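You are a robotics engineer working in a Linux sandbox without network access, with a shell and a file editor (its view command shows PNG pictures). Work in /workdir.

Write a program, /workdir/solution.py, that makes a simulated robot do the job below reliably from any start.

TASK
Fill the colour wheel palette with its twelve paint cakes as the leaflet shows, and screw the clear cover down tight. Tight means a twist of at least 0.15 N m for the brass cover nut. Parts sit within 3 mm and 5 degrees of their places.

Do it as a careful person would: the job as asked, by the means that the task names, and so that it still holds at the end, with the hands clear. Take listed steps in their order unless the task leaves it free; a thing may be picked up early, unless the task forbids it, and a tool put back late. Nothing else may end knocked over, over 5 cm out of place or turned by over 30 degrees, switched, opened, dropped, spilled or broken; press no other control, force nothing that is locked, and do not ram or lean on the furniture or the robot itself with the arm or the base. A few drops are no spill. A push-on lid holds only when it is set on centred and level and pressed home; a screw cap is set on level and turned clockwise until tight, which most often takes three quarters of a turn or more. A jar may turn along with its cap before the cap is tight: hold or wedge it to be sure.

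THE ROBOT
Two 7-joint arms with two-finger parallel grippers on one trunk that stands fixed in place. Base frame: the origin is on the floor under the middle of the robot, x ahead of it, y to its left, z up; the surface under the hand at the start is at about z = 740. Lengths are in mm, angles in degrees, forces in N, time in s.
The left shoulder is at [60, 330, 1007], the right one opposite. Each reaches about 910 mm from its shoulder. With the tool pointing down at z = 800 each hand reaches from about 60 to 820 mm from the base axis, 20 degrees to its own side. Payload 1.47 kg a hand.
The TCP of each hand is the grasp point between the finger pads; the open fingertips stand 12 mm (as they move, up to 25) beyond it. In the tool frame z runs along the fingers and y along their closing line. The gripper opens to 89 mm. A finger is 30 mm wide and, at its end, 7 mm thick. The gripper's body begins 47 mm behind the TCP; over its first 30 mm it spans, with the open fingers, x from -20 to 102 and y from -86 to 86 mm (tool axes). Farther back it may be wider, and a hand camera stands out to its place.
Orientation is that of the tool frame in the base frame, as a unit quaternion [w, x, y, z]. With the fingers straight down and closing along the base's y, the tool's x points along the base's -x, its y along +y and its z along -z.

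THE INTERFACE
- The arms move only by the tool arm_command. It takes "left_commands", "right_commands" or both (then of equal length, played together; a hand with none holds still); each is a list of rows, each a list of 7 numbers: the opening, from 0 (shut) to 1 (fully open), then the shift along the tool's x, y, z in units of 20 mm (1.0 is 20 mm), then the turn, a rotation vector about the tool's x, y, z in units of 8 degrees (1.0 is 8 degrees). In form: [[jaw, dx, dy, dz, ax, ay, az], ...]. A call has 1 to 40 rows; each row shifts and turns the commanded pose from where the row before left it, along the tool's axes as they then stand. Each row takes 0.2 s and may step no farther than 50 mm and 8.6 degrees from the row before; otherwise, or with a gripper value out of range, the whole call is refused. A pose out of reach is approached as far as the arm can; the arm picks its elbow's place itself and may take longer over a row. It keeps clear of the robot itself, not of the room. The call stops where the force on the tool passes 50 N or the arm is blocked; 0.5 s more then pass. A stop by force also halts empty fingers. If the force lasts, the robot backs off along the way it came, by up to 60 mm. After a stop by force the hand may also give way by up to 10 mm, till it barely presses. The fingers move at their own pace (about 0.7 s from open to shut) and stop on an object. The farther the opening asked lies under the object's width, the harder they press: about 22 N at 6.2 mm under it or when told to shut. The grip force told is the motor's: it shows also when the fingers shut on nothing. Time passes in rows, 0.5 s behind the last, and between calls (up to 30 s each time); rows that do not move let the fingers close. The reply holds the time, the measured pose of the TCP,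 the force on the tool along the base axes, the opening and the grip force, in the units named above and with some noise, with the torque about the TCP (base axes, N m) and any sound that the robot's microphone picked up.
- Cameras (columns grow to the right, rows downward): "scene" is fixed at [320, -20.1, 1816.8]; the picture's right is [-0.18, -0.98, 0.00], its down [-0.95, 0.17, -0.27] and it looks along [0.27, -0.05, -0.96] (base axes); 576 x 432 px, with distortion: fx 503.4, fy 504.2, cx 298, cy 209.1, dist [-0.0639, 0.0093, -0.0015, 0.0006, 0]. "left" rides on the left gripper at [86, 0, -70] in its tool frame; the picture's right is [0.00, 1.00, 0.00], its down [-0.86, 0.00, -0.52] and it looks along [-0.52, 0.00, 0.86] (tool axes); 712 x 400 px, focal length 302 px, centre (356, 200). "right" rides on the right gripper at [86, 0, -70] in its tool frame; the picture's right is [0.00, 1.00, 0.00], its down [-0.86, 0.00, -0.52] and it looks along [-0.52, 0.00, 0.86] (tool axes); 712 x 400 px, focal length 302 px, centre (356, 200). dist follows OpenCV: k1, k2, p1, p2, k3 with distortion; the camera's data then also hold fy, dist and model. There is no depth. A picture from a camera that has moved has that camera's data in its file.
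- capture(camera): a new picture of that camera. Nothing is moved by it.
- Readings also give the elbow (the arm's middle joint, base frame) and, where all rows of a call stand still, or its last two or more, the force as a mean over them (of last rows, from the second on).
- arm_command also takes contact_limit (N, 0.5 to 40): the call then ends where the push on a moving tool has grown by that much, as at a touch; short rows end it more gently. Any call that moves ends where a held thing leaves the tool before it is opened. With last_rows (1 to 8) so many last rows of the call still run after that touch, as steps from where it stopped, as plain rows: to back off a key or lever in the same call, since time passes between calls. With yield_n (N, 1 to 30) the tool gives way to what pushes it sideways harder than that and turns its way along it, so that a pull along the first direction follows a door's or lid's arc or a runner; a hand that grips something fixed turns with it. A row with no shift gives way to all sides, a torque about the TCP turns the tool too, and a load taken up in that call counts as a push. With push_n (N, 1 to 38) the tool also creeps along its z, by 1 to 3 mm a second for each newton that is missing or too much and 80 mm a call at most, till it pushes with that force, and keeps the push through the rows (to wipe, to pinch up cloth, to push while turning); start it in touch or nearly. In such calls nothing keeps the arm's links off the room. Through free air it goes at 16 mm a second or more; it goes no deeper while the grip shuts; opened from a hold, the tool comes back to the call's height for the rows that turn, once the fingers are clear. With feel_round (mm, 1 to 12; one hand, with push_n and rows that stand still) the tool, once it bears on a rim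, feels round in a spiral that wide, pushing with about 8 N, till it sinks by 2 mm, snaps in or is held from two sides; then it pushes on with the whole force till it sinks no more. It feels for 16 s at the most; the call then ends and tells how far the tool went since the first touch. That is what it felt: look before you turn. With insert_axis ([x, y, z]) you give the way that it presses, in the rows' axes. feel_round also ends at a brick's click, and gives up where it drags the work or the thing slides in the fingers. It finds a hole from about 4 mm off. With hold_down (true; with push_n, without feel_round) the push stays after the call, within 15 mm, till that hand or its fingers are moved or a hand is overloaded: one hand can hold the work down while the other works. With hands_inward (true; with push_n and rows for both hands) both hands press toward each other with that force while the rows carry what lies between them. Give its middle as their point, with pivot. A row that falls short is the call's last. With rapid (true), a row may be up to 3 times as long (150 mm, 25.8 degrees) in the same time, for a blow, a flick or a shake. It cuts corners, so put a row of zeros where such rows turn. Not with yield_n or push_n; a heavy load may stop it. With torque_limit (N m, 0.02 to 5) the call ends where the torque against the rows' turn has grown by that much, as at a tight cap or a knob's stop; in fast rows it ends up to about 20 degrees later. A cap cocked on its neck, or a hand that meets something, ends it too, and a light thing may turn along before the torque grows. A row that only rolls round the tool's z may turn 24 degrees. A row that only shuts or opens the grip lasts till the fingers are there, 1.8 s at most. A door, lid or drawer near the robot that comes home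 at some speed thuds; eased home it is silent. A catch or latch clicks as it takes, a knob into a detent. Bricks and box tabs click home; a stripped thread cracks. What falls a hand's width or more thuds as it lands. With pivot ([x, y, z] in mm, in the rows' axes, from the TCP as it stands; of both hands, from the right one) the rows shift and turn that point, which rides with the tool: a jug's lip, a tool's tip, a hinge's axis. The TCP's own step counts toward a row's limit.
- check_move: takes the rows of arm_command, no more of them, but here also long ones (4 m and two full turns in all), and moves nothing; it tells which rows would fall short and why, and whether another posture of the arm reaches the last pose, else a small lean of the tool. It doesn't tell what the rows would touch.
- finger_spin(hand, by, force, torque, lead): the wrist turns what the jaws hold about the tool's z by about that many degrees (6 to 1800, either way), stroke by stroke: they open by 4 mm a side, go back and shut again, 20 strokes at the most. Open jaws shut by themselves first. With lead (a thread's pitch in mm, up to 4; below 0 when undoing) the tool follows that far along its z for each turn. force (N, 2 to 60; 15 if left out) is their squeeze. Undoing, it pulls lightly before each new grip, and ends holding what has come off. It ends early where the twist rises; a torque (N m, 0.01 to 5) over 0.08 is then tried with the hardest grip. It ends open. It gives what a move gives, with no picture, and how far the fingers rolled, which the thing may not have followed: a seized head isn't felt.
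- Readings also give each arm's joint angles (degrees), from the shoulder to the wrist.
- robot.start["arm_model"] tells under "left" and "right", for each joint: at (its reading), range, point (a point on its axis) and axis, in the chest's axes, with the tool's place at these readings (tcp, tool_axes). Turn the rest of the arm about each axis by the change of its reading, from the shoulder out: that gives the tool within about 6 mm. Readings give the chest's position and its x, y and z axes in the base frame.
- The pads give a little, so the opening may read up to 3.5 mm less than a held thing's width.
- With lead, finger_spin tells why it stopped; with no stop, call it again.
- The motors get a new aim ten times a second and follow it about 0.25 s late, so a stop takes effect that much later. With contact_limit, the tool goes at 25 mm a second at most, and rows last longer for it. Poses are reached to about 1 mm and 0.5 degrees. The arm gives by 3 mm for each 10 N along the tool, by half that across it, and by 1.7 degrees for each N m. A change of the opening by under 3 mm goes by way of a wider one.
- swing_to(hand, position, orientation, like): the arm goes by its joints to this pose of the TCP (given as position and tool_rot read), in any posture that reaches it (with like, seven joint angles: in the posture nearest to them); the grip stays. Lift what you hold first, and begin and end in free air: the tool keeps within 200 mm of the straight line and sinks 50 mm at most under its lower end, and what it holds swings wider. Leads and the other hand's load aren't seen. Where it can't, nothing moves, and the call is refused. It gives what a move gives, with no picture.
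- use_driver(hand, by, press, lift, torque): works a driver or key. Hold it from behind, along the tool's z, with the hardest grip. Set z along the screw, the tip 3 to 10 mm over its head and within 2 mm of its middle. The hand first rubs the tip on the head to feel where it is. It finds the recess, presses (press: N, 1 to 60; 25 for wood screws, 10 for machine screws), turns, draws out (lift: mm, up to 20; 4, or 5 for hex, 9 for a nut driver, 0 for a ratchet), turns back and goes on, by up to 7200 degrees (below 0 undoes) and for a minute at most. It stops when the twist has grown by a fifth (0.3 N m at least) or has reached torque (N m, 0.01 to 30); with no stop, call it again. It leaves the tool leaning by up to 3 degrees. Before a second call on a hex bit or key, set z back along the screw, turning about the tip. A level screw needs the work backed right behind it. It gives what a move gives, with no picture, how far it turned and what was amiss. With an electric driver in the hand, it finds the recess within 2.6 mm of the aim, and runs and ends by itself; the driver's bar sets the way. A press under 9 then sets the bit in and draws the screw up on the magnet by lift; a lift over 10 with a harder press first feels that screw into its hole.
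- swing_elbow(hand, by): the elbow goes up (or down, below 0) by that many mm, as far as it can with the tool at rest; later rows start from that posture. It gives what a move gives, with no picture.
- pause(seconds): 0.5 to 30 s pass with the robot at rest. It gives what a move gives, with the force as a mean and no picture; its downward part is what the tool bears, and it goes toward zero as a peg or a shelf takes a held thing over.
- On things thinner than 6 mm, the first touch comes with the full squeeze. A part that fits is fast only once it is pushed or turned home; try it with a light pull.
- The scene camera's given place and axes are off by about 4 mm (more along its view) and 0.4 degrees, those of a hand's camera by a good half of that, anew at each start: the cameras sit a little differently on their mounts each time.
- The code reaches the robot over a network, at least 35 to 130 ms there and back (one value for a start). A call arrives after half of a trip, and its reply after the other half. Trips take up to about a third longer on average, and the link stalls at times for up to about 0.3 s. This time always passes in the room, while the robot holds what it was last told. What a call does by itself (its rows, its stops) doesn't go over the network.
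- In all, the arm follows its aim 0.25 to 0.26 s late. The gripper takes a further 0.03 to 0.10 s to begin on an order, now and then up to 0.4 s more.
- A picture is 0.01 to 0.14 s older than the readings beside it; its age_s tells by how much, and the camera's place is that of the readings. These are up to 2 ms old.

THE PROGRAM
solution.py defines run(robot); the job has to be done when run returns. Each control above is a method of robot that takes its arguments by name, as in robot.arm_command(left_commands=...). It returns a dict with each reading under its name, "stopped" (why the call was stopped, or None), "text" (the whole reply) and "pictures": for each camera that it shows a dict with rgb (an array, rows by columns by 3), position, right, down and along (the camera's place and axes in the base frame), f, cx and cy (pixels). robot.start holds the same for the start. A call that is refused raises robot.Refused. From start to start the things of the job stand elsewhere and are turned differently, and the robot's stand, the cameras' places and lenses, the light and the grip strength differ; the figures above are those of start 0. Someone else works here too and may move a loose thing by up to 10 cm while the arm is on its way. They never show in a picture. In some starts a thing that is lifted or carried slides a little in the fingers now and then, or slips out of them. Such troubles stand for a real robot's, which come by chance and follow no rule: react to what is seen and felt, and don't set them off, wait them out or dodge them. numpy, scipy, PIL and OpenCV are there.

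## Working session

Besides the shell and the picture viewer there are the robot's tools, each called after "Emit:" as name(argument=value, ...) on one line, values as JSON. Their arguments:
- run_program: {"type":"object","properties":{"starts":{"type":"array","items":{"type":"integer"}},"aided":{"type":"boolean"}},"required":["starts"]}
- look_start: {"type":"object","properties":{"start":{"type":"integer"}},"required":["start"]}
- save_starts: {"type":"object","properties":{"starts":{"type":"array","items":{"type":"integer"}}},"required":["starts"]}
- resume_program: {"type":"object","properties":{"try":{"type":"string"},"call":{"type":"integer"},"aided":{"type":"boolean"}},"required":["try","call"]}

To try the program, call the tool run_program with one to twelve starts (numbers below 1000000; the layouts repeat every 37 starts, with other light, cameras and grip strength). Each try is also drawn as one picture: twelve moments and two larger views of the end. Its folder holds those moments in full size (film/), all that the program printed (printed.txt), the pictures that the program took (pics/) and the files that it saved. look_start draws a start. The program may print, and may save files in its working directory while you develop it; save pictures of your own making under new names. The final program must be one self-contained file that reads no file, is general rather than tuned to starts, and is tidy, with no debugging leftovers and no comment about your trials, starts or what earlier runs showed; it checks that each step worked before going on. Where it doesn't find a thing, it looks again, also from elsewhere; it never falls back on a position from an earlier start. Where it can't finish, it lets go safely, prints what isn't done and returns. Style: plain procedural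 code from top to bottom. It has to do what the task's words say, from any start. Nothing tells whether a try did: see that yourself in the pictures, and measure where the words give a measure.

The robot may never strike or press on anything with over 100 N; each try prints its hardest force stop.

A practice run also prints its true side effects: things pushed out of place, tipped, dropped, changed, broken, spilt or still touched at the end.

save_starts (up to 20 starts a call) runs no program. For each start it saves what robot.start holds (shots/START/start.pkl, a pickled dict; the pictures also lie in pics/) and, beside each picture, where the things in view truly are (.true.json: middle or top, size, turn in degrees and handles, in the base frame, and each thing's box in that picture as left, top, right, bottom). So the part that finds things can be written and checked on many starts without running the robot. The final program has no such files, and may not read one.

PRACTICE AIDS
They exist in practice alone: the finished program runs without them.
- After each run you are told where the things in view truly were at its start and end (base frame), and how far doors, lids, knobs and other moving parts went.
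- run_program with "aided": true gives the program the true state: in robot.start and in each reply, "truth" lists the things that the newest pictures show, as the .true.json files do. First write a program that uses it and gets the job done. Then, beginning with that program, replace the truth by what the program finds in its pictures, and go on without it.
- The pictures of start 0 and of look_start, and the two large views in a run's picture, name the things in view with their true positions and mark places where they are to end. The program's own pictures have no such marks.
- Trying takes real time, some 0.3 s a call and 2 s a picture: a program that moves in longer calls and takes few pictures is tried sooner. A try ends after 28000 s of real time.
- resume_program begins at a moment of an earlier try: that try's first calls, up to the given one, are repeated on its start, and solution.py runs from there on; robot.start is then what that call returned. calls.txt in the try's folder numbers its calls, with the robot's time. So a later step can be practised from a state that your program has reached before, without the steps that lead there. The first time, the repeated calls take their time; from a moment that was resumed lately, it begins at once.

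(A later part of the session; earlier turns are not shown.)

```bash
cd /workdir && ls && cat build.sh && wc -l src/* && ls dev
```

```text
build.sh
dev
pics
runs
shots
solution.py
src
start0
truth.py
#!/bin/sh
cd /workdir
cat src/[a-h]_*.py > solution.py
[ "$1" = final ] || cat dev/trace.py >> solution.py
python -m py_compile solution.py && rm -rf __pycache__
  147 src/a_head.py
  125 src/b_move.py
   77 src/c_view.py
  162 src/d_fit.py
  291 src/e_find.py
  230 src/f_plan.py
  218 src/g_track.py
  277 src/h_job.py
 1527 total
base.py
chk.py
colm.py
curve.py
data.py
drop.py
empty.py
end.py
far.py
flip.py
gather.py
geo.py
ih.py
insp.py
leaf.py
leaf2.py
loops.py
loose.py
mc.py
mont.py
moves.py
pi.py
ps.py
quit.py
srch.py
st.py
sum.py
t1.py
tb.py
tb2.py
tr.py
trace.py
v0.py
v1.py
v2.py
v3.py
```

```bash
cd /workdir && cat src/a_head.py src/b_move.py src/c_view.py
```

```text
"""Fill the colour wheel palette as the leaflet shows and screw its cover down.

The hand cameras find everything by fitting the known shapes to edges. The right hand fills
the wells and fits cover and nut. Cakes that are out of its reach, lean or lie on their side
are first stood upright on a free spot. Lengths are in mm, angles in degrees.
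"""
from types import SimpleNamespace as Record

import cv2
import numpy as np
from scipy import ndimage, optimize
from scipy.spatial.transform import Rotation

# The leaflet's order, clockwise from the yellow dot; steps 2 to 5 take three cakes each.
CAKES = ["yellow", "orange", "red", "pink", "purple", "blue",
         "teal", "green", "brown", "black", "grey", "white"]
DOTS = {0: "yellow", 2: "red", 5: "blue"}
# Linear colours as a share of the grey table's.
ALBEDO = {"yellow": (2.2, 1.4, 0.09), "orange": (2.1, 0.45, 0.07), "red": (1.6, 0.1, 0.1),
          "pink": (2.2, 0.37, 0.9), "purple": (0.52, 0.18, 1.05), "blue": (0.13, 0.25, 1.2),
          "teal": (0.08, 0.77, 0.7), "green": (0.25, 1.05, 0.12), "brown": (0.56, 0.22, 0.09),
          "black": (0.1, 0.1, 0.09), "grey": (0.75, 0.75, 0.75), "white": (2.2, 2.15, 2.0),
          "nut": (1.0, 0.65, 0.08)}
WOOD, ENAMEL = (0.71, 0.45, 0.24), (2.0, 2.0, 1.8)

# The round parts: radius, half height, and the height of a narrower foot.
CAKE, NUT, KNOB = (13.0, 10.0, 0.0), (14.0, 7.0, 4.0), (17.0, 9.5, 3.0)
CAKE_IN_WELL = (13.0, 10.0, 7.3)
ROUNDING = {CAKE: (0.6, 2.1), CAKE_IN_WELL: (0.6, 0.0), NUT: (1.0, 1.0), KNOB: (0.6, 0.0)}
COVER_RADIUS, COVER_PLATE, NUT_HOLE, NUT_BOSS = 96.0, 3.0, 4.0, 6.6
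# The palette; heights count from the top of its disc.
DISC_RADIUS, DISC_THICK = 98.7, 8.4
WELL_CIRCLE, WELL_INNER, WELL_OUTER, WELL_HEIGHT = 75.0, 13.45, 16.65, 7.9
DOT_CIRCLE, DOT_RADIUS = 46.8, 7.0
HUB_RADIUS, HUB_HEIGHT, STUD_HEIGHT = 15.8, 22.3, 53.6
# Heights of a part's middle: where it meets its rim or the stud, to where it slides, where it ends.
HEIGHTS = {"cake": (17.9, 10.6, 10.6), "cover": (63.1, 31.8, 31.8), "nut": (60.6, 54.5, 48.4)}
THREAD_LEAD, TWIST = 1.0, 0.22
# What the pictures have to bear out: the share of a seated part's outline, the signs of a cake's top.
SITS, SURE_OF_TOP = 0.47, 0.1
# The work place. The leaflet leans back from just behind the board; the wall is left of its middle.
TABLE, BOARD_TOP, BOARD_HALF = 740.0, 749.0, np.array([160.0, 340.0])
LEAFLET_GAP, LEAFLET_LEAN, LEAFLET_HALF = 12.0, 0.58, 210.0
AREA, WALL = (235.0, 930.0, -680.0, 560.0), 655.0

# The robot.
SHOULDER = {"left": np.array([60.0, 330.0, 1007.0]), "right": np.array([60.0, -330.0, 1007.0])}
PARK = {"left": np.array([330.0, 310.0, 1000.0]), "right": np.array([330.0, -400.0, 1000.0])}
OTHER = {"left": "right", "right": "left"}
ARM_LINKS, ELBOW_BULK, WRIST_OFFSET, WRIST_LENGTH, REACH = (297.6, 351.2), 110.0, 76.0, 247.0, 644.0
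FULL_GAP, TIP, SEATING_LEAN = 89.0, 25.0, 18.0
LOW, HIGH, SWING, HOVER = 826.0, 860.0, 910.0, 36.0
SURVEY = [("left", 406, 255, 15), ("left", 562, 220, 31), ("left", 682, 220, 31), ("right", 405, -330, 15),
          ("right", 622, -330, 31), ("right", 682, -50, 31), ("right", 562, -50, 31), ("right", 406, -50, 15)]
CAMERA_PLACE = np.array([86.0, 0.0, -70.0])
CAMERA_AXES = np.array([[0, 1, 0], [-0.8551, 0, -0.5186], [-0.5186, 0, 0.8551]]).T
TONES = np.array([[0.33, 0.7, -0.4], [0.34, -0.7, -0.4], [0.33, 0.0, 0.8]], np.float32)
UP = np.array([0.0, 0.0, 1.0])
FLIP = np.diag([1.0, -1.0, -1.0])


class GiveUp(Exception):
    """The job can't be carried on."""


# ---------------------------------------------------------------- geometry

def unit(v):
    return v / np.maximum(np.linalg.norm(v, axis=-1, keepdims=True), 1e-9)


def length(v):
    return np.linalg.norm(v, axis=-1)


def turn(vector):
    return Rotation.from_rotvec(vector, degrees=True).as_matrix()


def level(angle):
    """The level unit vector with this compass angle."""
    a = np.radians(angle)
    return np.stack([np.cos(a), np.sin(a), 0 * a], axis=-1)


def compass(v):
    return np.degrees(np.arctan2(v[1], v[0]))


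def angle_between(a, b):
    return np.degrees(np.arccos(np.clip(a @ b, -1, 1)))


def frame_about(axis, towards):
    """Axes with z along axis and x as near to towards as can be."""
    y = np.cross(axis, towards)
    y = unit(y if length(y) > 1e-6 else np.cross(axis, [0.6, 0.8, 0.0]))
    return np.column_stack([np.cross(y, axis), y, axis])


def tool(heading, tilt=0.0):
    """Fingers down, the camera's side towards heading and raised by tilt."""
    return turn(heading * UP) @ turn([0, -tilt, 0]) @ FLIP


def turn_between(a, b):
    """The rotation vector that takes orientation a to b."""
    return Rotation.from_matrix(b @ a.T).as_rotvec(degrees=True)


def aligning(a, b):
    """The least turn that takes direction a to b."""
    return turn(angle_between(a, b) * unit(np.cross(a, b)))


def posture(hand, place, rot):
    """Joint angles of the arm's plain posture, elbow up, for a tool pose; and how far it stretches."""
    z, side = rot[:, 2], 1 if hand == "left" else -1
    flange = place - WRIST_LENGTH * z - SHOULDER[hand]
    forearm = unit(flange) - 0.5 * UP
    for _ in range(8):
        out = unit(forearm - (forearm @ z) * z)
        wrist = flange - WRIST_OFFSET * out
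        span, slope, bearing = length(wrist), angle_between(unit(wrist), UP), compass(wrist)
        upper, lower = (np.degrees(np.arccos(np.clip((a * a + span * span - b * b) / (2 * a * span), -1, 1)))
                        for a, b in (ARM_LINKS, ARM_LINKS[::-1]))
        shoulder, pitch = slope - upper - 10.2, slope + lower + 12.8
        forearm = np.sin(np.radians(pitch)) * level(bearing) + np.cos(np.radians(pitch)) * UP
    across = level(bearing + 90)
    twist = np.degrees(np.arctan2(z @ across, z @ np.cross(across, forearm)))
    roll = np.degrees(np.arctan2(rot[:, 1] @ out, rot[:, 0] @ out))
    return np.array([-side * bearing, shoulder, 0, pitch - shoulder, -side * twist,
                     angle_between(forearm, z), side * roll]), span


def strain(w, hand, place, rot):
    """A cost that grows as a tool pose nears the limits of the arm; infinite beyond them or the wall."""
    joints, span = posture(hand, place, rot)
    twist, bend, roll = np.abs(joints[4:])
    elbow_out = -ARM_LINKS[0] * np.prod(np.sin(np.radians(joints[:2] + [0.0, 10.2])))
    at_wall = SHOULDER[hand][1] + elbow_out + ELBOW_BULK > w.board.centre[1] + WALL
    if span > REACH or joints[3] > 168 or twist > 105 or bend < 10 or roll > 163 or at_wall:
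        return np.inf
    return (0.12 * max(0.0, roll - 110) + np.interp(span, [605, 632, 633, REACH], [0, 2.7, 30, 45])
            + 0.3 * max(0.0, joints[3] - 150) + 0.6 * max(0.0, 28 - bend) + 0.1 * max(0.0, twist - 50))


# ---------------------------------------------------------------- moving

def measured(w, hand):
    q = w.reply[hand + "_tool_rot"]
    rot = Rotation.from_quat([q[1], q[2], q[3], q[0]]).as_matrix()
    return np.array(w.reply[hand + "_position"], float), rot


def gap(w, hand):
    return w.reply[hand + "_finger_gap"]


def holding(w, hand):
    return w.jaw[hand] == 0 and gap(w, hand) > 12


def send(w, hand, rows, **options):
    """Play rows. True if they all ran; if not, the aim is set to where the tool is."""
    for i in range(0, len(rows), 40):
        w.reply = w.robot.arm_command(**{hand + "_commands": rows[i:i + 40]}, **options)
        if w.reply["stopped"]:
            w.aim[hand] = measured(w, hand)
            return False
    return True


def follow(w, hand, poses, step=40.0, **options):
    """Move straight from pose to pose, step mm a row. True if the tool got to the last one."""
    (place, rot), rows = w.aim[hand], []
    for goal, goal_rot in poses:
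        way, swing = goal - place, turn_between(rot, goal_rot)
        count = int(np.ceil(max(length(way) / step, length(swing) / 7.5) - 1e-3))
        for _ in range(count):
            rows.append([w.jaw[hand], *(way @ rot / count / 20).tolist(), *(swing @ rot / count / 8).tolist()])
            place, rot = place + way / count, turn(swing / count) @ rot
    if not send(w, hand, rows, **options):
        return False
    reached = measured(w, hand)
    arrived = length(reached[0] - place) < 8.0 and length(turn_between(reached[1], rot)) < 2.5
    w.aim[hand] = (place, rot) if arrived else reached
    return arrived


def shift(w, hand, by, step=20.0, **options):
    place, rot = w.aim[hand]
    return follow(w, hand, [(place + by, rot)], step, **options)


def home_in(w, hand, goal, rot, within, **options):
    """Move until the measured tool stands at a pose, in spite of the arm's play. False if it is stopped."""
    for share in (1.0, 0.7, 0.7, 0.7, 0.7, 0.7):
        (place, now), (aim, aim_rot) = measured(w, hand), w.aim[hand]
        error, twist = goal - place, turn_between(now, rot)
        if length((error @ rot)[:2]) < within and abs(error @ rot[:, 2]) < 1.2 and length(twist) < 0.8:
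            break
        if not follow(w, hand, [(aim + share * error, turn(share * twist) @ aim_rot)], 10.0, **options):
            return False
    return True


def set_gap(w, hand, opening):
    w.jaw[hand] = opening / FULL_GAP
    send(w, hand, [[w.jaw[hand], 0, 0, 0, 0, 0, 0]] * 2)


def raised(place, height):
    return np.array([place[0], place[1], max(place[2], height)])


def easy_place(w, hand, place):
    """The nearest place where the hand, pointing down, can roll freely and clear of leaflet and wall."""
    away = (place - SHOULDER[hand])[:2]
    least = 330.0 + (0.2 * abs(away[1]) if hand == "left" else 0.0)
    x, y = SHOULDER[hand][:2] + unit(away) * np.clip(length(away), least, 670.0)
    return np.array([min(x, w.leaflet[0] - 55.0), y, place[2]])


def pointing_down(hand, place, roll):
    """The pose with the fingers straight down and the last joint at this angle."""
    return place, tool(compass(place - SHOULDER[hand]) + (roll if hand == "left" else -roll))


def swing(w, hand, place, rot):
    """Go by the joints to a pose in free air, into the plain posture."""
    x, y, z, s = Rotation.from_matrix(rot).as_quat().tolist()
    try:
        w.reply = w.robot.swing_to(hand=hand, position=place.tolist(), orientation=[s, x, y, z],
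                                   like=posture(hand, place, rot)[0].tolist())
    except w.robot.Refused:
        return
    w.aim[hand] = measured(w, hand)


def travel(w, hand, goal, rot, height=HIGH, second_try=False):
    """Take the hand up, across and down to a pose; the other hand makes way. True if it got there.
    Rows let the elbow drift aside, so far rolls and moves towards the wall on the left are swings."""
    other = OTHER[hand]
    if goal is not PARK[hand] and length(w.aim[other][0] - PARK[other]) > 30:
        travel(w, other, PARK[other], tool(0))
    laden, (start, start_rot) = holding(w, hand), w.aim[hand]
    step = 22.0 if laden else 45.0
    plain, roll = posture(hand, start, start_rot)[0], posture(hand, goal, rot)[0][6]
    drift = np.abs(w.reply[hand + "_joint angles"] - plain)[[2, 4]].max()
    outwards = hand == "left" and goal[1] > start[1] + 60
    by_joints = second_try or outwards or drift > (55 if laden else 25) or (abs(roll - plain[6]) > 45 and not laden)
    if height < HIGH and any(length((start + t * (goal - start) - w.palette.centre)[:2]) < 60
                             for t in np.linspace(0, 1, 40)):
        height = HIGH
    ends = [easy_place(w, hand, raised(p, SWING if by_joints else height)) for p in (start, goal)]
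    poses = [(raised(start, height), start_rot)]
    if by_joints:
        follow(w, hand, poses + [pointing_down(hand, ends[0], plain[6])], step)
        if holding(w, hand) == laden:
            swing(w, hand, *pointing_down(hand, ends[1], roll))
        if length(w.aim[hand][0] - ends[1]) > 10 or holding(w, hand) != laden:
            return False
        poses = []
    elif length(turn_between(start_rot, rot)) > 20 or abs(roll - plain[6]) > 90:
        poses += [pointing_down(hand, ends[0] + t * (ends[1] - ends[0]), plain[6] + t * (roll - plain[6]))
                  for t in np.linspace(0, 1, 2 + int(abs(roll - plain[6]) // 100))]
    if follow(w, hand, poses + [(raised(goal, height), rot), (goal, rot)], step):
        return True
    return not second_try and holding(w, hand) == laden and travel(w, hand, goal, rot, height, True)


# ---------------------------------------------------------------- pictures

def look(w, hand):
    """A picture from the hand at rest, with the pose it was taken from."""
    w.reply = w.robot.pause(seconds=0.5)
    picture = w.robot.capture(camera=hand)["pictures"][hand]
    return make_view(w, hand, picture, measured(w, hand)[0], gap(w, hand))


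def make_view(w, hand, picture, place, opening):
    axes = np.column_stack([picture["right"], picture["down"], picture["along"]])
    rot = Rotation.from_matrix(axes @ CAMERA_AXES.T).as_matrix()
    rgb = np.asarray(picture["rgb"], np.float32)
    view = Record(hand=hand, place=place, rot=rot, rgb=rgb, light=(rgb / 255) ** 2.2, f=picture["f"],
                  middle=np.array([picture["cx"], picture["cy"]]) - 0.5, edges=None)
    mount_camera(view, w.mount[hand])
    view.free = np.ones(rgb.shape[:2], np.uint8)
    tip = np.interp(opening, [0, 26, 53, 70, 89], [24.5, 25, 22.5, 18.5, 12])
    for side in (-1, 1):
        finger = [[x, side * (opening / 2 + y), tip + z] for x in (-16, 16)
                  for y, z in ((-1, -1), (8, -1), (-1, -70), (13, -30), (32, -70))]
        hide(view, place + np.array(finger) @ rot.T)
    view.free = cv2.erode(view.free, np.ones((7, 7), np.uint8), borderValue=0)
    return view


def hide(view, points):
    """Mark the part of a view that lies behind these points as out of sight."""
    corners = np.clip(project(view, points), -3000, 3000).round().astype(np.int32)
    view.free = cv2.fillConvexPoly(view.free.copy(), cv2.convexHull(corners), 0)


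def halved(view):
    """The same view at half the size, for searching near things."""
    small = Record(**vars(view))
    small.rgb = cv2.resize(view.rgb, None, fx=0.5, fy=0.5, interpolation=cv2.INTER_AREA)
    small.light = (small.rgb / 255) ** 2.2
    small.free = view.free[::2, ::2] & view.free[1::2, 1::2]
    small.f, small.middle, small.edges = view.f / 2, view.middle / 2 - 0.25, None
    return small


def mount_camera(view, mount):
    """Place the camera; mount is its shift and turn from where it should sit on the hand."""
    axes = view.rot @ CAMERA_AXES
    view.eye = view.place + view.rot @ CAMERA_PLACE + axes @ mount[:3]
    view.axes = axes @ turn(mount[3:])


def project(view, points):
    q = (points - view.eye) @ view.axes
    return view.middle + view.f * q[..., :2] / np.maximum(q[..., 2:], 1.0)


def sample(image, pixels, how=cv2.INTER_LINEAR):
    grid = np.asarray(pixels, np.float32).reshape(-1, pixels.shape[-2], 2)
    values = cv2.remap(image, np.clip(grid, -50, 2000), None, how)
    return values.reshape(pixels.shape[:-1] + image.shape[2:])


def in_sight(view, pixels):
    return sample(view.free, pixels, cv2.INTER_NEAREST) > 0


def on_plane(view, pixel, height):
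    ray = view.axes @ np.append((pixel - view.middle) / view.f, 1.0)
    return view.eye + ray * (height - view.eye[2]) / ray[2]


def look_from(w, hand, place, rot):
    """Look from a tool pose, or from the nearest one that is easy to reach."""
    if not holding(w, hand):
        w.jaw[hand] = 1.0
    travel(w, hand, easy_place(w, hand, np.array(place, float)), rot)
    return look(w, hand)
```

```bash
cd /workdir && cat src/d_fit.py src/e_find.py
```

```text
# ---------------------------------------------------------------- fitting shapes to edges
# An outline has a row for each of its points: the point, the step along the edge, and which
# side is brighter (1 the outer, -1 the inner, 0 either). A pose has a centre and a rot.

def pose(centre, rot):
    return Record(centre=np.array(centre, float), rot=rot)


def circle(centre, radius, count, brighter=0):
    out = level(np.arange(count) * 360.0 / count)
    along = np.cross(UP, out) * radius * 2 * np.pi / count
    return np.column_stack([centre + radius * out, along, np.full(count, brighter)])


def line(start, end, count):
    t = (np.arange(count)[:, None] + 0.5) / count
    return np.column_stack([start + t * (end - start), 0 * t + (end - start) / count, 0 * t])


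def rim(eye, radius, height, facing, rounding, count):
    """What an eye sees of a rounded circular edge that faces up (1) or down (-1)."""
    rows = circle(height * UP, radius, count)
    out, ray = rows[:, :3] * [1, 1, 0] / radius, eye - rows[:, :3]
    towards = (out * ray).sum(1)
    normal = unit(np.abs(np.column_stack([ray[:, 2], towards])))
    rows[:, :3] -= rounding * ((1 - normal[:, :1]) * out + (1 - normal[:, 1:]) * facing * UP)
    return rows[(towards > 0) | (facing * ray[:, 2] > 0)]


def drum(size):
    """The outline that a round part shows to an eye."""
    radius, half, foot = size
    upper, lower = ROUNDING[size]

    def outline(eye):
        pieces = [rim(eye, radius, half, 1, upper, 28), rim(eye, radius, foot - half, -1, lower, 28)]
        if size == NUT and abs(eye[2]) > half:
            pieces.append(circle(np.sign(eye[2]) * half * UP, NUT_HOLE, 10))
            if eye[2] < 0:
                pieces += [rim(eye, NUT_BOSS, -half, -1, 0.0, 16), rim(eye, NUT_BOSS, foot - half, 1, 0.0, 16)]
        if length(eye[:2]) > radius:
            for side in (-1, 1):
                out = radius * level(compass(eye) + side * np.degrees(np.arccos(radius / length(eye[:2]))))
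                pieces.append(line(out + (foot + lower - half) * UP, out + (half - upper) * UP, 6))
        return np.vstack(pieces)
    return outline


def well_centre(index):
    """Middle of a well's rim in the palette's axes, whose x points at the yellow dot."""
    return WELL_CIRCLE * level(-30.0 * index) + WELL_HEIGHT * UP


def palette_outline(wells, dots=DOTS):
    pieces = [circle(0 * UP, DISC_RADIUS, 96), circle(HUB_HEIGHT * UP, HUB_RADIUS, 20)]
    pieces += [circle(DOT_CIRCLE * level(-30.0 * i), DOT_RADIUS, 16, 1) for i in dots]
    for i in wells:
        pieces += [circle(well_centre(i), WELL_INNER, 20, 1), circle(well_centre(i), WELL_OUTER, 20, -1)]
    return lambda eye: np.vstack(pieces)


def placed(shape, at, view):
    """Points, steps and bright sides of a shape at a pose, as a view sees it."""
    rows = shape((view.eye - at.centre) @ at.rot)
    return at.centre + rows[:, :3] @ at.rot.T, rows[:, 3:6] @ at.rot.T, rows[:, 6]


def edge_maps(view):
    """For eight directions, how clearly each pixel lies on a sharp edge, from 0 to 255."""
    if view.edges is None:
        tone = cv2.GaussianBlur(np.log(view.rgb + 12) @ TONES, (0, 0), 0.7)
        dx, dy = (cv2.Sobel(tone, -1, a, 1 - a) / 8 for a in (1, 0))
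        xx, xy, yy = (dx * dx).sum(2), (dx * dy).sum(2), (dy * dy).sum(2)
        across = [np.sqrt(np.abs(c * c * xx + 2 * c * s * xy + s * s * yy))
                  for c, s, _ in level(22.5 * np.arange(8)).tolist()]
        maps = []
        for k in range(8):
            near, far = ([np.roll(across[k], np.round(r * side * level(22.5 * k)[1::-1]).astype(int), (0, 1))
                          for side in (-1, 1)] for r in (1.1, 3.0))
            sharp = np.maximum(across[k] - 0.7 * across[k - 4] - 0.7 * np.minimum(*far) - 0.003, 0)
            crest = (255 * sharp / (sharp + 0.015) * (across[k] >= np.maximum(*near))).astype(np.uint8)
            wide = cv2.dilate(crest, np.ones((3, 3)))
            maps.append(crest // 5 + wide // 2 + (cv2.dilate(wide, np.ones((3, 3))) * 0.3).astype(np.uint8))
        view.edges = np.array(maps)
    return view.edges


def evidence(view, shape, at, shifts):
    """For each shift of a pose: the length of outline that the picture bears out, and that in sight."""
    points, steps, _ = placed(shape, at, view)
    q = ((points - view.eye) @ view.axes + (shifts @ view.axes)[:, None]).astype(np.float32)
    slant = q[..., :2] / np.maximum(q[..., 2:], 1.0)
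    steps = (steps @ view.axes).astype(np.float32)
    dx, dy = steps[:, 0] - slant[..., 0] * steps[:, 2], steps[:, 1] - slant[..., 1] * steps[:, 2]
    direction = (np.arctan2(dx, -dy) * (8 / np.pi) + 8.5).astype(int) % 8
    column, row = (np.clip(view.middle[k] + 0.5 + view.f * slant[..., k], 0, view.free.shape[1 - k] - 1)
                   .astype(int) for k in (0, 1))
    seen = np.hypot(dx, dy) * view.free[row, column]
    return np.array([(edge_maps(view)[direction, row, column] * seen).sum(1) / 255, seen.sum(1)])


def find_edges(view, pixels, normals, brighter, reach):
    """Offset along each normal to the clearest edge nearby, and how strong that edge is."""
    steps = np.arange(-reach - 1.5, reach + 1.6, 0.5)
    lines = pixels[:, None] + normals[:, None] * steps[:, None]
    aside = normals[:, None, ::-1] * [1, -1]
    profile = sum(sample(view.light, lines + k * aside, cv2.INTER_CUBIC) for k in (-1, 0, 1)) / 3
    profile = profile / (np.abs(profile).mean(1, keepdims=True) + 0.004)
    slope = (profile[:, 4:] - profile[:, :-4]) @ TONES
    strength = length(slope) * (brighter[:, None] * slope[..., 0] >= 0)
    before, here, after = strength[:, :-2], strength[:, 1:-1], strength[:, 2:]
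    offsets = steps[3:-3] + 0.25 * (before - after) / np.minimum(before - 2 * here + after, -1e-6)
    peaks = here * ((here > before) & (here > after))
    best = (peaks / (1 + (offsets / reach) ** 2)).argmax(1)
    rows = np.arange(len(pixels))
    return offsets[rows, best], peaks[rows, best]


def edge_equations(view, shape, at, reach):
    """Misfit of the outline in pixels, its weights, and its slopes by the pose and by the mount."""
    points, steps, brighter = placed(shape, at, view)
    pixels = project(view, points)
    along = (project(view, points + 0.1 * steps) - pixels) * 10
    normals = unit(along)[:, ::-1] * [-1, 1]
    misfit, strength = find_edges(view, pixels, normals, brighter, reach)
    misfit = np.clip(misfit, -reach, reach)
    weight = np.minimum(strength / 0.15, 1.0) ** 2
    seen = in_sight(view, pixels[None])[0] * np.minimum(length(along) / 3, 1.0)
    q = (points - view.eye) @ view.axes
    depth = np.maximum(q[:, 2:], 1.0)
    slope = np.hstack([normals, -(normals * q[:, :2]).sum(1, keepdims=True) / depth]) * view.f / depth
    by_mount = -np.hstack([slope, np.radians(np.cross(q, slope))])
    slope = slope @ view.axes.T
    by_pose = np.hstack([slope, np.radians(np.cross(points - at.centre, slope))])
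    return misfit, weight * seen, np.hstack([by_pose, by_mount]), seen


def fit(views, shape, start, spread, reaches, axes=np.eye(3), mount=None):
    """Adjust a pose to the edges; spread is its leeway in mm and degrees along axes. A mount that
    is given is adjusted too. The result's support is the share of the outline in sight that fits."""
    basis = np.kron(np.eye(4), np.eye(3))
    basis[:3, :3] = basis[3:6, 3:6] = axes
    leeway = np.concatenate([spread, [1e-4] * 6 if mount is None else [4.0] * 3 + [0.5] * 3])
    stiffness = np.diag(1 / leeway ** 2)
    at, change = start, np.zeros(12)
    for reach in reaches:
        misfit, weight, slopes, seen = (np.concatenate(part) for part in
                                        zip(*[edge_equations(v, shape, at, reach) for v in views]))
        slopes, step = slopes @ basis, np.zeros(12)
        for scale in (0.5 * reach, 0.3 * reach, 0.2 * reach):
            trust = slopes.T * weight / (1 + ((misfit - slopes @ step) / scale) ** 2) / scale ** 2 / 4
            step = np.linalg.solve(trust @ slopes + stiffness, trust @ misfit - stiffness @ change)
        change += step
        at = pose(start.centre + axes @ change[:3], turn(axes @ change[3:6]) @ start.rot)
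        if mount is not None:
            mount += step[6:]
            for view in views:
                mount_camera(view, mount)
    at.support = weight @ np.exp(-((misfit - slopes @ step) / 0.9) ** 2) / (seen.sum() + 3)
    return at


# ---------------------------------------------------------------- finding things

def grid(x_from, x_to, y_from, y_to, step):
    x, y = np.meshgrid(np.arange(x_from, x_to + 0.01, step), np.arange(y_from, y_to + 0.01, step), indexing="ij")
    return np.stack([x, y, 0 * x], axis=-1)


def around(reach, step):
    return grid(-reach, reach, -reach, reach, step)


def score_map(views, shape, at, shifts, doubt):
    """How well the views bear out a shape at each shift; doubt mm of outline count as missing anyhow."""
    batches = np.array_split(shifts.reshape(-1, 3), shifts.size // 3000 + 1)
    found, seen = sum(np.hstack([evidence(view, shape, at, batch) for batch in batches]) for view in views)
    return (found / (seen + doubt)).reshape(shifts.shape[:2])


def best_shift(views, shape, at, shifts, doubt):
    scores = score_map(views, shape, at, shifts, doubt)
    best = pose(at.centre + shifts.reshape(-1, 3)[scores.argmax()], at.rot)
    best.score = scores.max()
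    return best


def score_of(views, shape, at):
    return score_map(views, shape, at, around(0, 1), 25).item()


def colours_at(view, points):
    """Linear colours at points, and which of them are in sight."""
    pixels = project(view, points)
    return sample(view.light, pixels), in_sight(view, pixels)


def board_outline(eye):
    """The board's upper edges, but for those whose side shows."""
    corners = np.array([[1, 1, 0], [-1, 1, 0], [-1, -1, 0], [1, -1, 0]]) * np.append(BOARD_HALF, 0)
    sides = np.vstack([line(corners[k - 1], corners[k], 80) for k in range(4)])
    return sides[((eye - sides[:, :3]) * unit(np.cross(sides[:, 3:6], UP))).sum(1) < 20]


def find_board(w, views):
    """The board is the wooden oblong on the grey table."""
    cells = grid(250, 950, -700, 550, 5.0) + BOARD_TOP * UP
    total, count = 0.0, 0.0
    for view in views:
        colour, seen = colours_at(view, cells)
        warmth = np.log((colour[..., 0] + 0.003) / (colour[..., 2] + 0.003))
        total, count = total + np.clip(warmth, -0.3, 1.4) * seen, count + seen
    wood = total / np.maximum(count, 1)
    wood = (wood - np.mean(np.percentile(wood[count > 0], [20, 85]))) * (count > 0)
    inside = ndimage.uniform_filter(wood, (BOARD_HALF * 2 / 5).astype(int), mode="constant")
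    start = pose(cells.reshape(-1, 3)[inside.argmax()], np.eye(3))
    board = fit(views, board_outline, start, [20, 20, 0.01, 0.01, 0.01, 3], (14, 10, 6, 3))
    if inside.max() < 0.15 or board.support < 0.1:
        return False
    w.board = board
    return True


def leaflet_corners(height):
    """Corners of the leaflet about the middle of its foot."""
    return np.array([[z * LEAFLET_LEAN, y * LEAFLET_HALF, z] for y, z in ((1, height), (1, 0), (-1, 0), (-1, height))])


def find_leaflet(w, views):
    """The leaflet's foot, somewhere along the board's far edge."""
    corners = leaflet_corners(120.0)
    sides = np.vstack([line(corners[k], corners[k + 1], 30) for k in range(3)])
    start = pose(w.board.centre + [BOARD_HALF[0] + LEAFLET_GAP, 0, TABLE - BOARD_TOP + 4], np.eye(3))
    cells = grid(-6, 12, -200, 200, 2.0)
    scores = score_map(views, lambda eye: sides, start, cells, 300)
    w.leaflet = start.centre + cells.reshape(-1, 3)[scores.argmax()]


def palette_rest(w, centre):
    """The pose in which the palette rests here: flat, or tipped from the board's edge to the table."""
    inset = board_inset(w, centre)
    if inset > 0 or inset < -DISC_RADIUS:
        return pose([*centre[:2], ground(w, centre) + DISC_THICK], np.eye(3))
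    slope = (BOARD_TOP - TABLE) / (DISC_RADIUS - inset)
    tip = turn(np.degrees(slope) * np.cross(UP, off_board(w, centre)))
    return pose([*centre[:2], TABLE + slope * DISC_RADIUS + DISC_THICK], tip)


def find_palette(w, views, area):
    """Rim and hub give the palette's place, the wells and the coloured dots its turn."""
    disc = np.vstack([circle(0 * UP, DISC_RADIUS, 64), circle(HUB_HEIGHT * UP, HUB_RADIUS, 12)])
    cells = grid(*area, 3.0)
    scores = score_map(views, lambda eye: disc, pose((BOARD_TOP + DISC_THICK - 2) * UP, np.eye(3)), cells, 500)
    peaks = np.flatnonzero(scores == ndimage.maximum_filter(scores, 9))
    empty = [i for i, name in enumerate(CAKES) if name not in w.seated]
    rings, found = palette_outline(range(12), ()), []
    for peak in peaks[np.argsort(-scores.flat[peaks])[:4]]:
        rest = palette_rest(w, cells.reshape(-1, 3)[peak])
        rest = best_shift(views, lambda eye: disc, rest, around(8, 2.0), 500)
        found.append(max((best_shift(views, rings, pose(rest.centre, rest.rot @ turn(a * UP)), around(4, 2.0), 1500)
                          for a in np.arange(0, 30, 1.5)), key=lambda p: p.score))
    best = max(found, key=lambda p: p.score)
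    spots = DOT_CIRCLE * level(-30.0 * np.arange(12))[:, None] + circle(0 * UP, 3.5, 6)[:, :3]
    tints = []
    for view in views:
        colour, seen = colours_at(view, best.centre + spots @ best.rot.T)
        if seen.all(1).sum() >= 7:
            tint = np.where(seen.all(1)[:, None], np.log(colour.mean(1) + 0.01), np.nan)
            tint -= np.nanmedian(tint, 0)
            tints.append(np.nan_to_num(tint - tint.mean(1, keepdims=True)))
    if best.score < 0.2 or not tints:
        return None
    tints = np.mean(tints, 0)
    match = np.array([[tints[(k + i) % 12] @ unit(tint_of(ALBEDO[name])) for i, name in DOTS.items()]
                      for k in range(12)])
    k = np.clip(match, -0.5, 0.5).sum(1).argmax()
    if np.sort(match[k])[1] < 0.15:
        return None
    best.rot = best.rot @ turn(-30.0 * k * UP)
    return fit(views, palette_outline(empty), best, [4, 4, 2, 1.5, 1.5, 3], (4, 3, 2))


def tint_of(colour):
    tint = np.log(np.asarray(colour) + 0.02)
    return tint - tint.mean(-1, keepdims=True)


def cover_outline(eye):
    return np.vstack([drum(KNOB)(eye), circle((COVER_PLATE - KNOB[1]) * UP, COVER_RADIUS, 72)])


def cover_rest(w, places, axis):
    """Where the cover's middle rests over these places with this axis: on the ground, the stud or other parts."""
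    props = [w.palette.centre + STUD_HEIGHT * UP]
    props += [at.centre + 10 * UP + 12 * unit(axis * [1, 1, 0]) for name, at in parts(w).items() if name != "cover"]
    away = np.array(props)[:, :2] - places[..., None, :2]
    propped = np.where(length(away) < COVER_RADIUS, np.array(props)[:, 2] + away @ axis[:2] / axis[2], 0.0).max(-1)
    grounded = ground(w, places + COVER_RADIUS * unit(axis * [1, 1, 0])) + COVER_RADIUS * length(axis[:2])
    return places * [1, 1, 0] + (np.maximum(grounded, propped * (axis[2] < 1))[..., None] + KNOB[1]) * UP


def find_cover(w, views, area):
    """The clear cover shows by its green rim and knob. It lies flat, or leans if it fell on something."""
    cells, middle, found = grid(*area, 3.0), np.array([np.mean(area[:2]), np.mean(area[2:]), BOARD_TOP]), []
    leaning = [turn(tilt * level(a + 90)) @ UP for tilt, step in ((5, 30), (11, 15), (16, 15), (21, 15))
               for a in range(0, 360, step)]
    for axes in ([UP], leaning):
        for axis in axes:
            away = (cells - w.palette.centre)[..., :2]
            likely = (length(away) < 200) & (unit(away) @ unit(axis[:2]) > 0.8) if axis[2] < 0.99 else length(away) > 40
            if likely.any():
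                found.append(best_shift(views, cover_outline, pose(middle, frame_about(axis, level(0))),
                                        cover_rest(w, cells[likely][None], axis) - middle, 500))
        spread = [4, 4, 1, 1, 1, 0.01] if len(axes) == 1 else [8, 8, 8, 5, 5, 0.01]
        fits = [fit(views, cover_outline, at, spread, (7, 5, 3, 2)) for at in sorted(found, key=lambda p: -p.score)[:6]]
        best = max(fits, key=lambda at: at.support)
        if best.support > 0.42 and score_map(views, cover_outline, best, around(0, 1), 500).item() > 0.3:
            return best
    return None


def closed_spots(view):
    """Places in a view that edges surround at about a cake's radius, with how fully they do."""
    edges, ring = edge_maps(view) * view.free, 0.0
    for k in range(16):
        ray = np.zeros((39, 39), np.uint8)
        ends = np.round(19 + np.outer([7, 19], level(22.5 * k)[:2])).astype(int).tolist()
        ring = ring + cv2.dilate(edges[k % 8], cv2.line(ray, ends[0], ends[1], 1)) / (16 * 255)
    ring = cv2.GaussianBlur(ring, (0, 0), 2.5)
    rows, columns = np.nonzero((ring == ndimage.maximum_filter(ring, 21)) & (ring > 0.55))
    return [(ring[r, c], on_plane(view, np.array([c, r]), BOARD_TOP + 10)) for r, c in zip(rows, columns)]


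def underside(size, axis):
    """How high the middle of a round part with this axis is above its lowest point."""
    radius, half, foot = size
    return max(half * abs(axis[2]), (half - foot * (axis[2] > 0)) * abs(axis[2]) + radius * length(axis[:2]))


def resting(w, size, centre, axis):
    """The pose of a round part that rests here with this axis."""
    lowest = centre + (8 * unit(axis * [1, 1, 0]) if 0.2 < axis[2] < 0.98 else 0)
    return pose([*centre[:2], floor(w, lowest) + underside(size, axis)], frame_about(axis, level(0)))


def uneven(w, point):
    return on_palette(w, point, 20) and not ("cover" in w.seated and on_palette(w, point, -10))


def blemish(w, views, size, at):
    """An empty well has a cake's outline but not its smooth face. This is what to take off a score for that."""
    if size != CAKE or "cover" in w.seated or not on_palette(w, at.centre):
        return 0.0
    face, rough = np.vstack([circle(0 * UP, r, 2 * r)[:, :3] for r in (2, 4, 7, 9)]), []
    for view in views:
        towards = unit(view.eye - at.centre) @ at.rot[:, 2]
        pixels = project(view, at.centre + (face + np.sign(towards) * CAKE[1] * UP) @ at.rot.T)[None]
        if abs(towards) > 0.35 and in_sight(view, pixels).all():
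            tone = np.log(sample(view.rgb, pixels)[0].mean(1) + 12)
            rough.append(np.std(tone - face @ np.linalg.lstsq(face, tone, rcond=None)[0]))
    return 1.5 * max(0.0, np.mean(rough or [0.1]) - 0.04)


def drum_guesses(w, views, size, near, reach):
    """The best pose of a round part near a place for each way to rest: upright, leaning, lying."""
    shape, shifts, guesses = drum(size), around(reach, 2.0), []
    tilts = {0: [0], 90: range(0, 360, 15), 180: [0]} if size == NUT else {0: [0], 90: range(0, 180, 15)}
    if uneven(w, near):
        tilts.update({22: range(0, 360, 30), 45: range(0, 360, 20), 67: range(0, 360, 15)})
        shifts = np.vstack([shifts + height * UP for height in (0.0, -3.6, -7.3)])
    elif abs(board_inset(w, near)) < 30:
        tilts.update({tilt: compass(off_board(w, near)) + np.arange(-45, 46, 15) for tilt in (26, 40)})
    for tilt, directions in tilts.items():
        found = []
        for direction in directions:
            axis = turn(tilt * level(direction + 90)) @ UP
            at = best_shift(views, shape, resting(w, size, near, axis), shifts, 25)
            rest = resting(w, size, at.centre, axis)
            if rest.centre[2] != at.centre[2] and not uneven(w, near):
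                at = best_shift(views, shape, rest, around(6, 2.0), 25)
            found.append(at)
        guesses.append(max(found, key=lambda at: at.score))
        guesses[-1].score -= 0.025 * (tilt != 0) + blemish(w, views, size, guesses[-1])
    return sorted(guesses, key=lambda at: -at.score)


def refine_drum(w, views, size, guess):
    """Fit a resting part closely to the first view; where its height isn't known, to all of them."""
    rough, leans = uneven(w, guess.centre), 0.2 < guess.rot[2, 2] < 0.99
    spread = [3, 3, 3 if rough else 1 if leans else 0.2] + [8 if leans or rough else 0.01] * 2 + [8]
    guess = best_shift(views[:1], drum(size), guess, around(3.0, 0.6), 25)
    return fit(views if rough else views[:1], drum(size), guess, spread,
               (4, 3, 2, 1.5) if rough or guess.rot[2, 2] < 0.99 else (2, 1.5))


def top_look(view, at):
    """Above 0 where a cake shows its top, with a groove inside the rim; below 0 for its bevelled bottom."""
    radii, ray = np.arange(9.0, 13.7, 0.2), (at.centre - view.eye) @ at.rot
    spokes = level(compass(ray) + np.arange(-75, 76, 5))[:, None] * radii[:, None]
    back, front = (project(view, at.centre + (CAKE[1] * UP + side * spokes) @ at.rot.T) for side in (1, -1))
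    back, front = (np.log(sample(view.rgb, pixels, cv2.INTER_CUBIC).mean(2).clip(0) + 12) for pixels in (back, front))
    groove = (np.minimum(back[:, 5:15], back[:, 14:24]) - back[:, 10:20]).max(1)
    edge = front[:, 13:18].mean(1) - np.median(front[:, :7], 1)
    bevel = np.abs(front[:, 11:15].mean(1) - front[:, 3:8].mean(1))
    return np.median(groove[7:-7]) + np.median(edge[7:-7]) - np.median(bevel)


def albedo_of(w, views, at):
    """The colour of a round part's upper side, as a share of what the table would show there."""
    top = at.centre + 9 * UP + circle(0 * UP, 7.5, 16)[:, :3]
    beside = at.centre + np.vstack([circle(0 * UP, r, 24)[:, :3] for r in (25, 33)])
    beside[:, 2] = ground(w, beside)
    under = np.where(beside[:, 2:] > TABLE, WOOD, 1.0)
    white = on_palette(w, beside)
    beside[white, 2], under[white] = w.palette.centre[2], ENAMEL
    albedos = []
    for view in views:
        (colour, seen), (light, lit) = colours_at(view, top[None]), colours_at(view, beside[None])
        if seen.sum() > 4 and lit.sum() > 4:
            light = (light[0] + 0.002)[lit[0]] / under[lit[0]]
            level_of = light.mean(1, keepdims=True)
            light = np.median(light / level_of, 0) * np.percentile(level_of, 60)
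            albedos.append(np.median(colour[seen], 0) / light)
    return np.median(albedos, 0) if albedos else None


def find_drums(w, views, near, reach, palette_too):
    """All that looks like a cake or the nut within reach of a place, with its colour."""
    views = [Record(**vars(v)) for v in views if edge_maps(v) is not None]
    for view in views:
        hide(view, w.leaflet + leaflet_corners(270.0) * [1, 1.02, 1])
    taken = [seat_of(w, name).centre for name in w.seated if name in CAKES]
    found, tried = [], list(taken)
    for _, spot in sorted((s for view in views for s in closed_spots(view)), key=lambda s: -s[0]):
        ring = spot + circle(0 * UP, 14.0, 6)[:, :3]
        seeing = [v for v in views if in_sight(v, project(v, ring)[None]).mean() > 0.6]
        seeing = sorted(seeing, key=lambda v: length(v.eye - spot))[:3]
        if (not seeing or length(spot[:2] - near[:2]) > reach
                or not (AREA[0] < spot[0] < AREA[1] and AREA[2] < spot[1] < AREA[3])
                or any(length(spot[:2] - p[:2]) < 10 for p in tried)
                or any(length(spot[:2] - at.centre[:2]) < 24 for at in found if at.score > 0.55)
                or ("cover" in w.things and length(spot[:2] - w.things["cover"].centre[:2]) < 28)
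                or (on_palette(w, spot, 8) and not palette_too)):
            continue
        tried.append(spot)
        at = drum_guesses(w, seeing, CAKE, spot, 10)[0]
        at.views = seeing
        found.append(at)
    found = sorted((at for at in found if at.score > 0.25), key=lambda at: -at.score)
    return [at for k, at in enumerate(found)
            if all(length(at.centre - other) > 18 for other in taken + [b.centre for b in found[:k]])]
```

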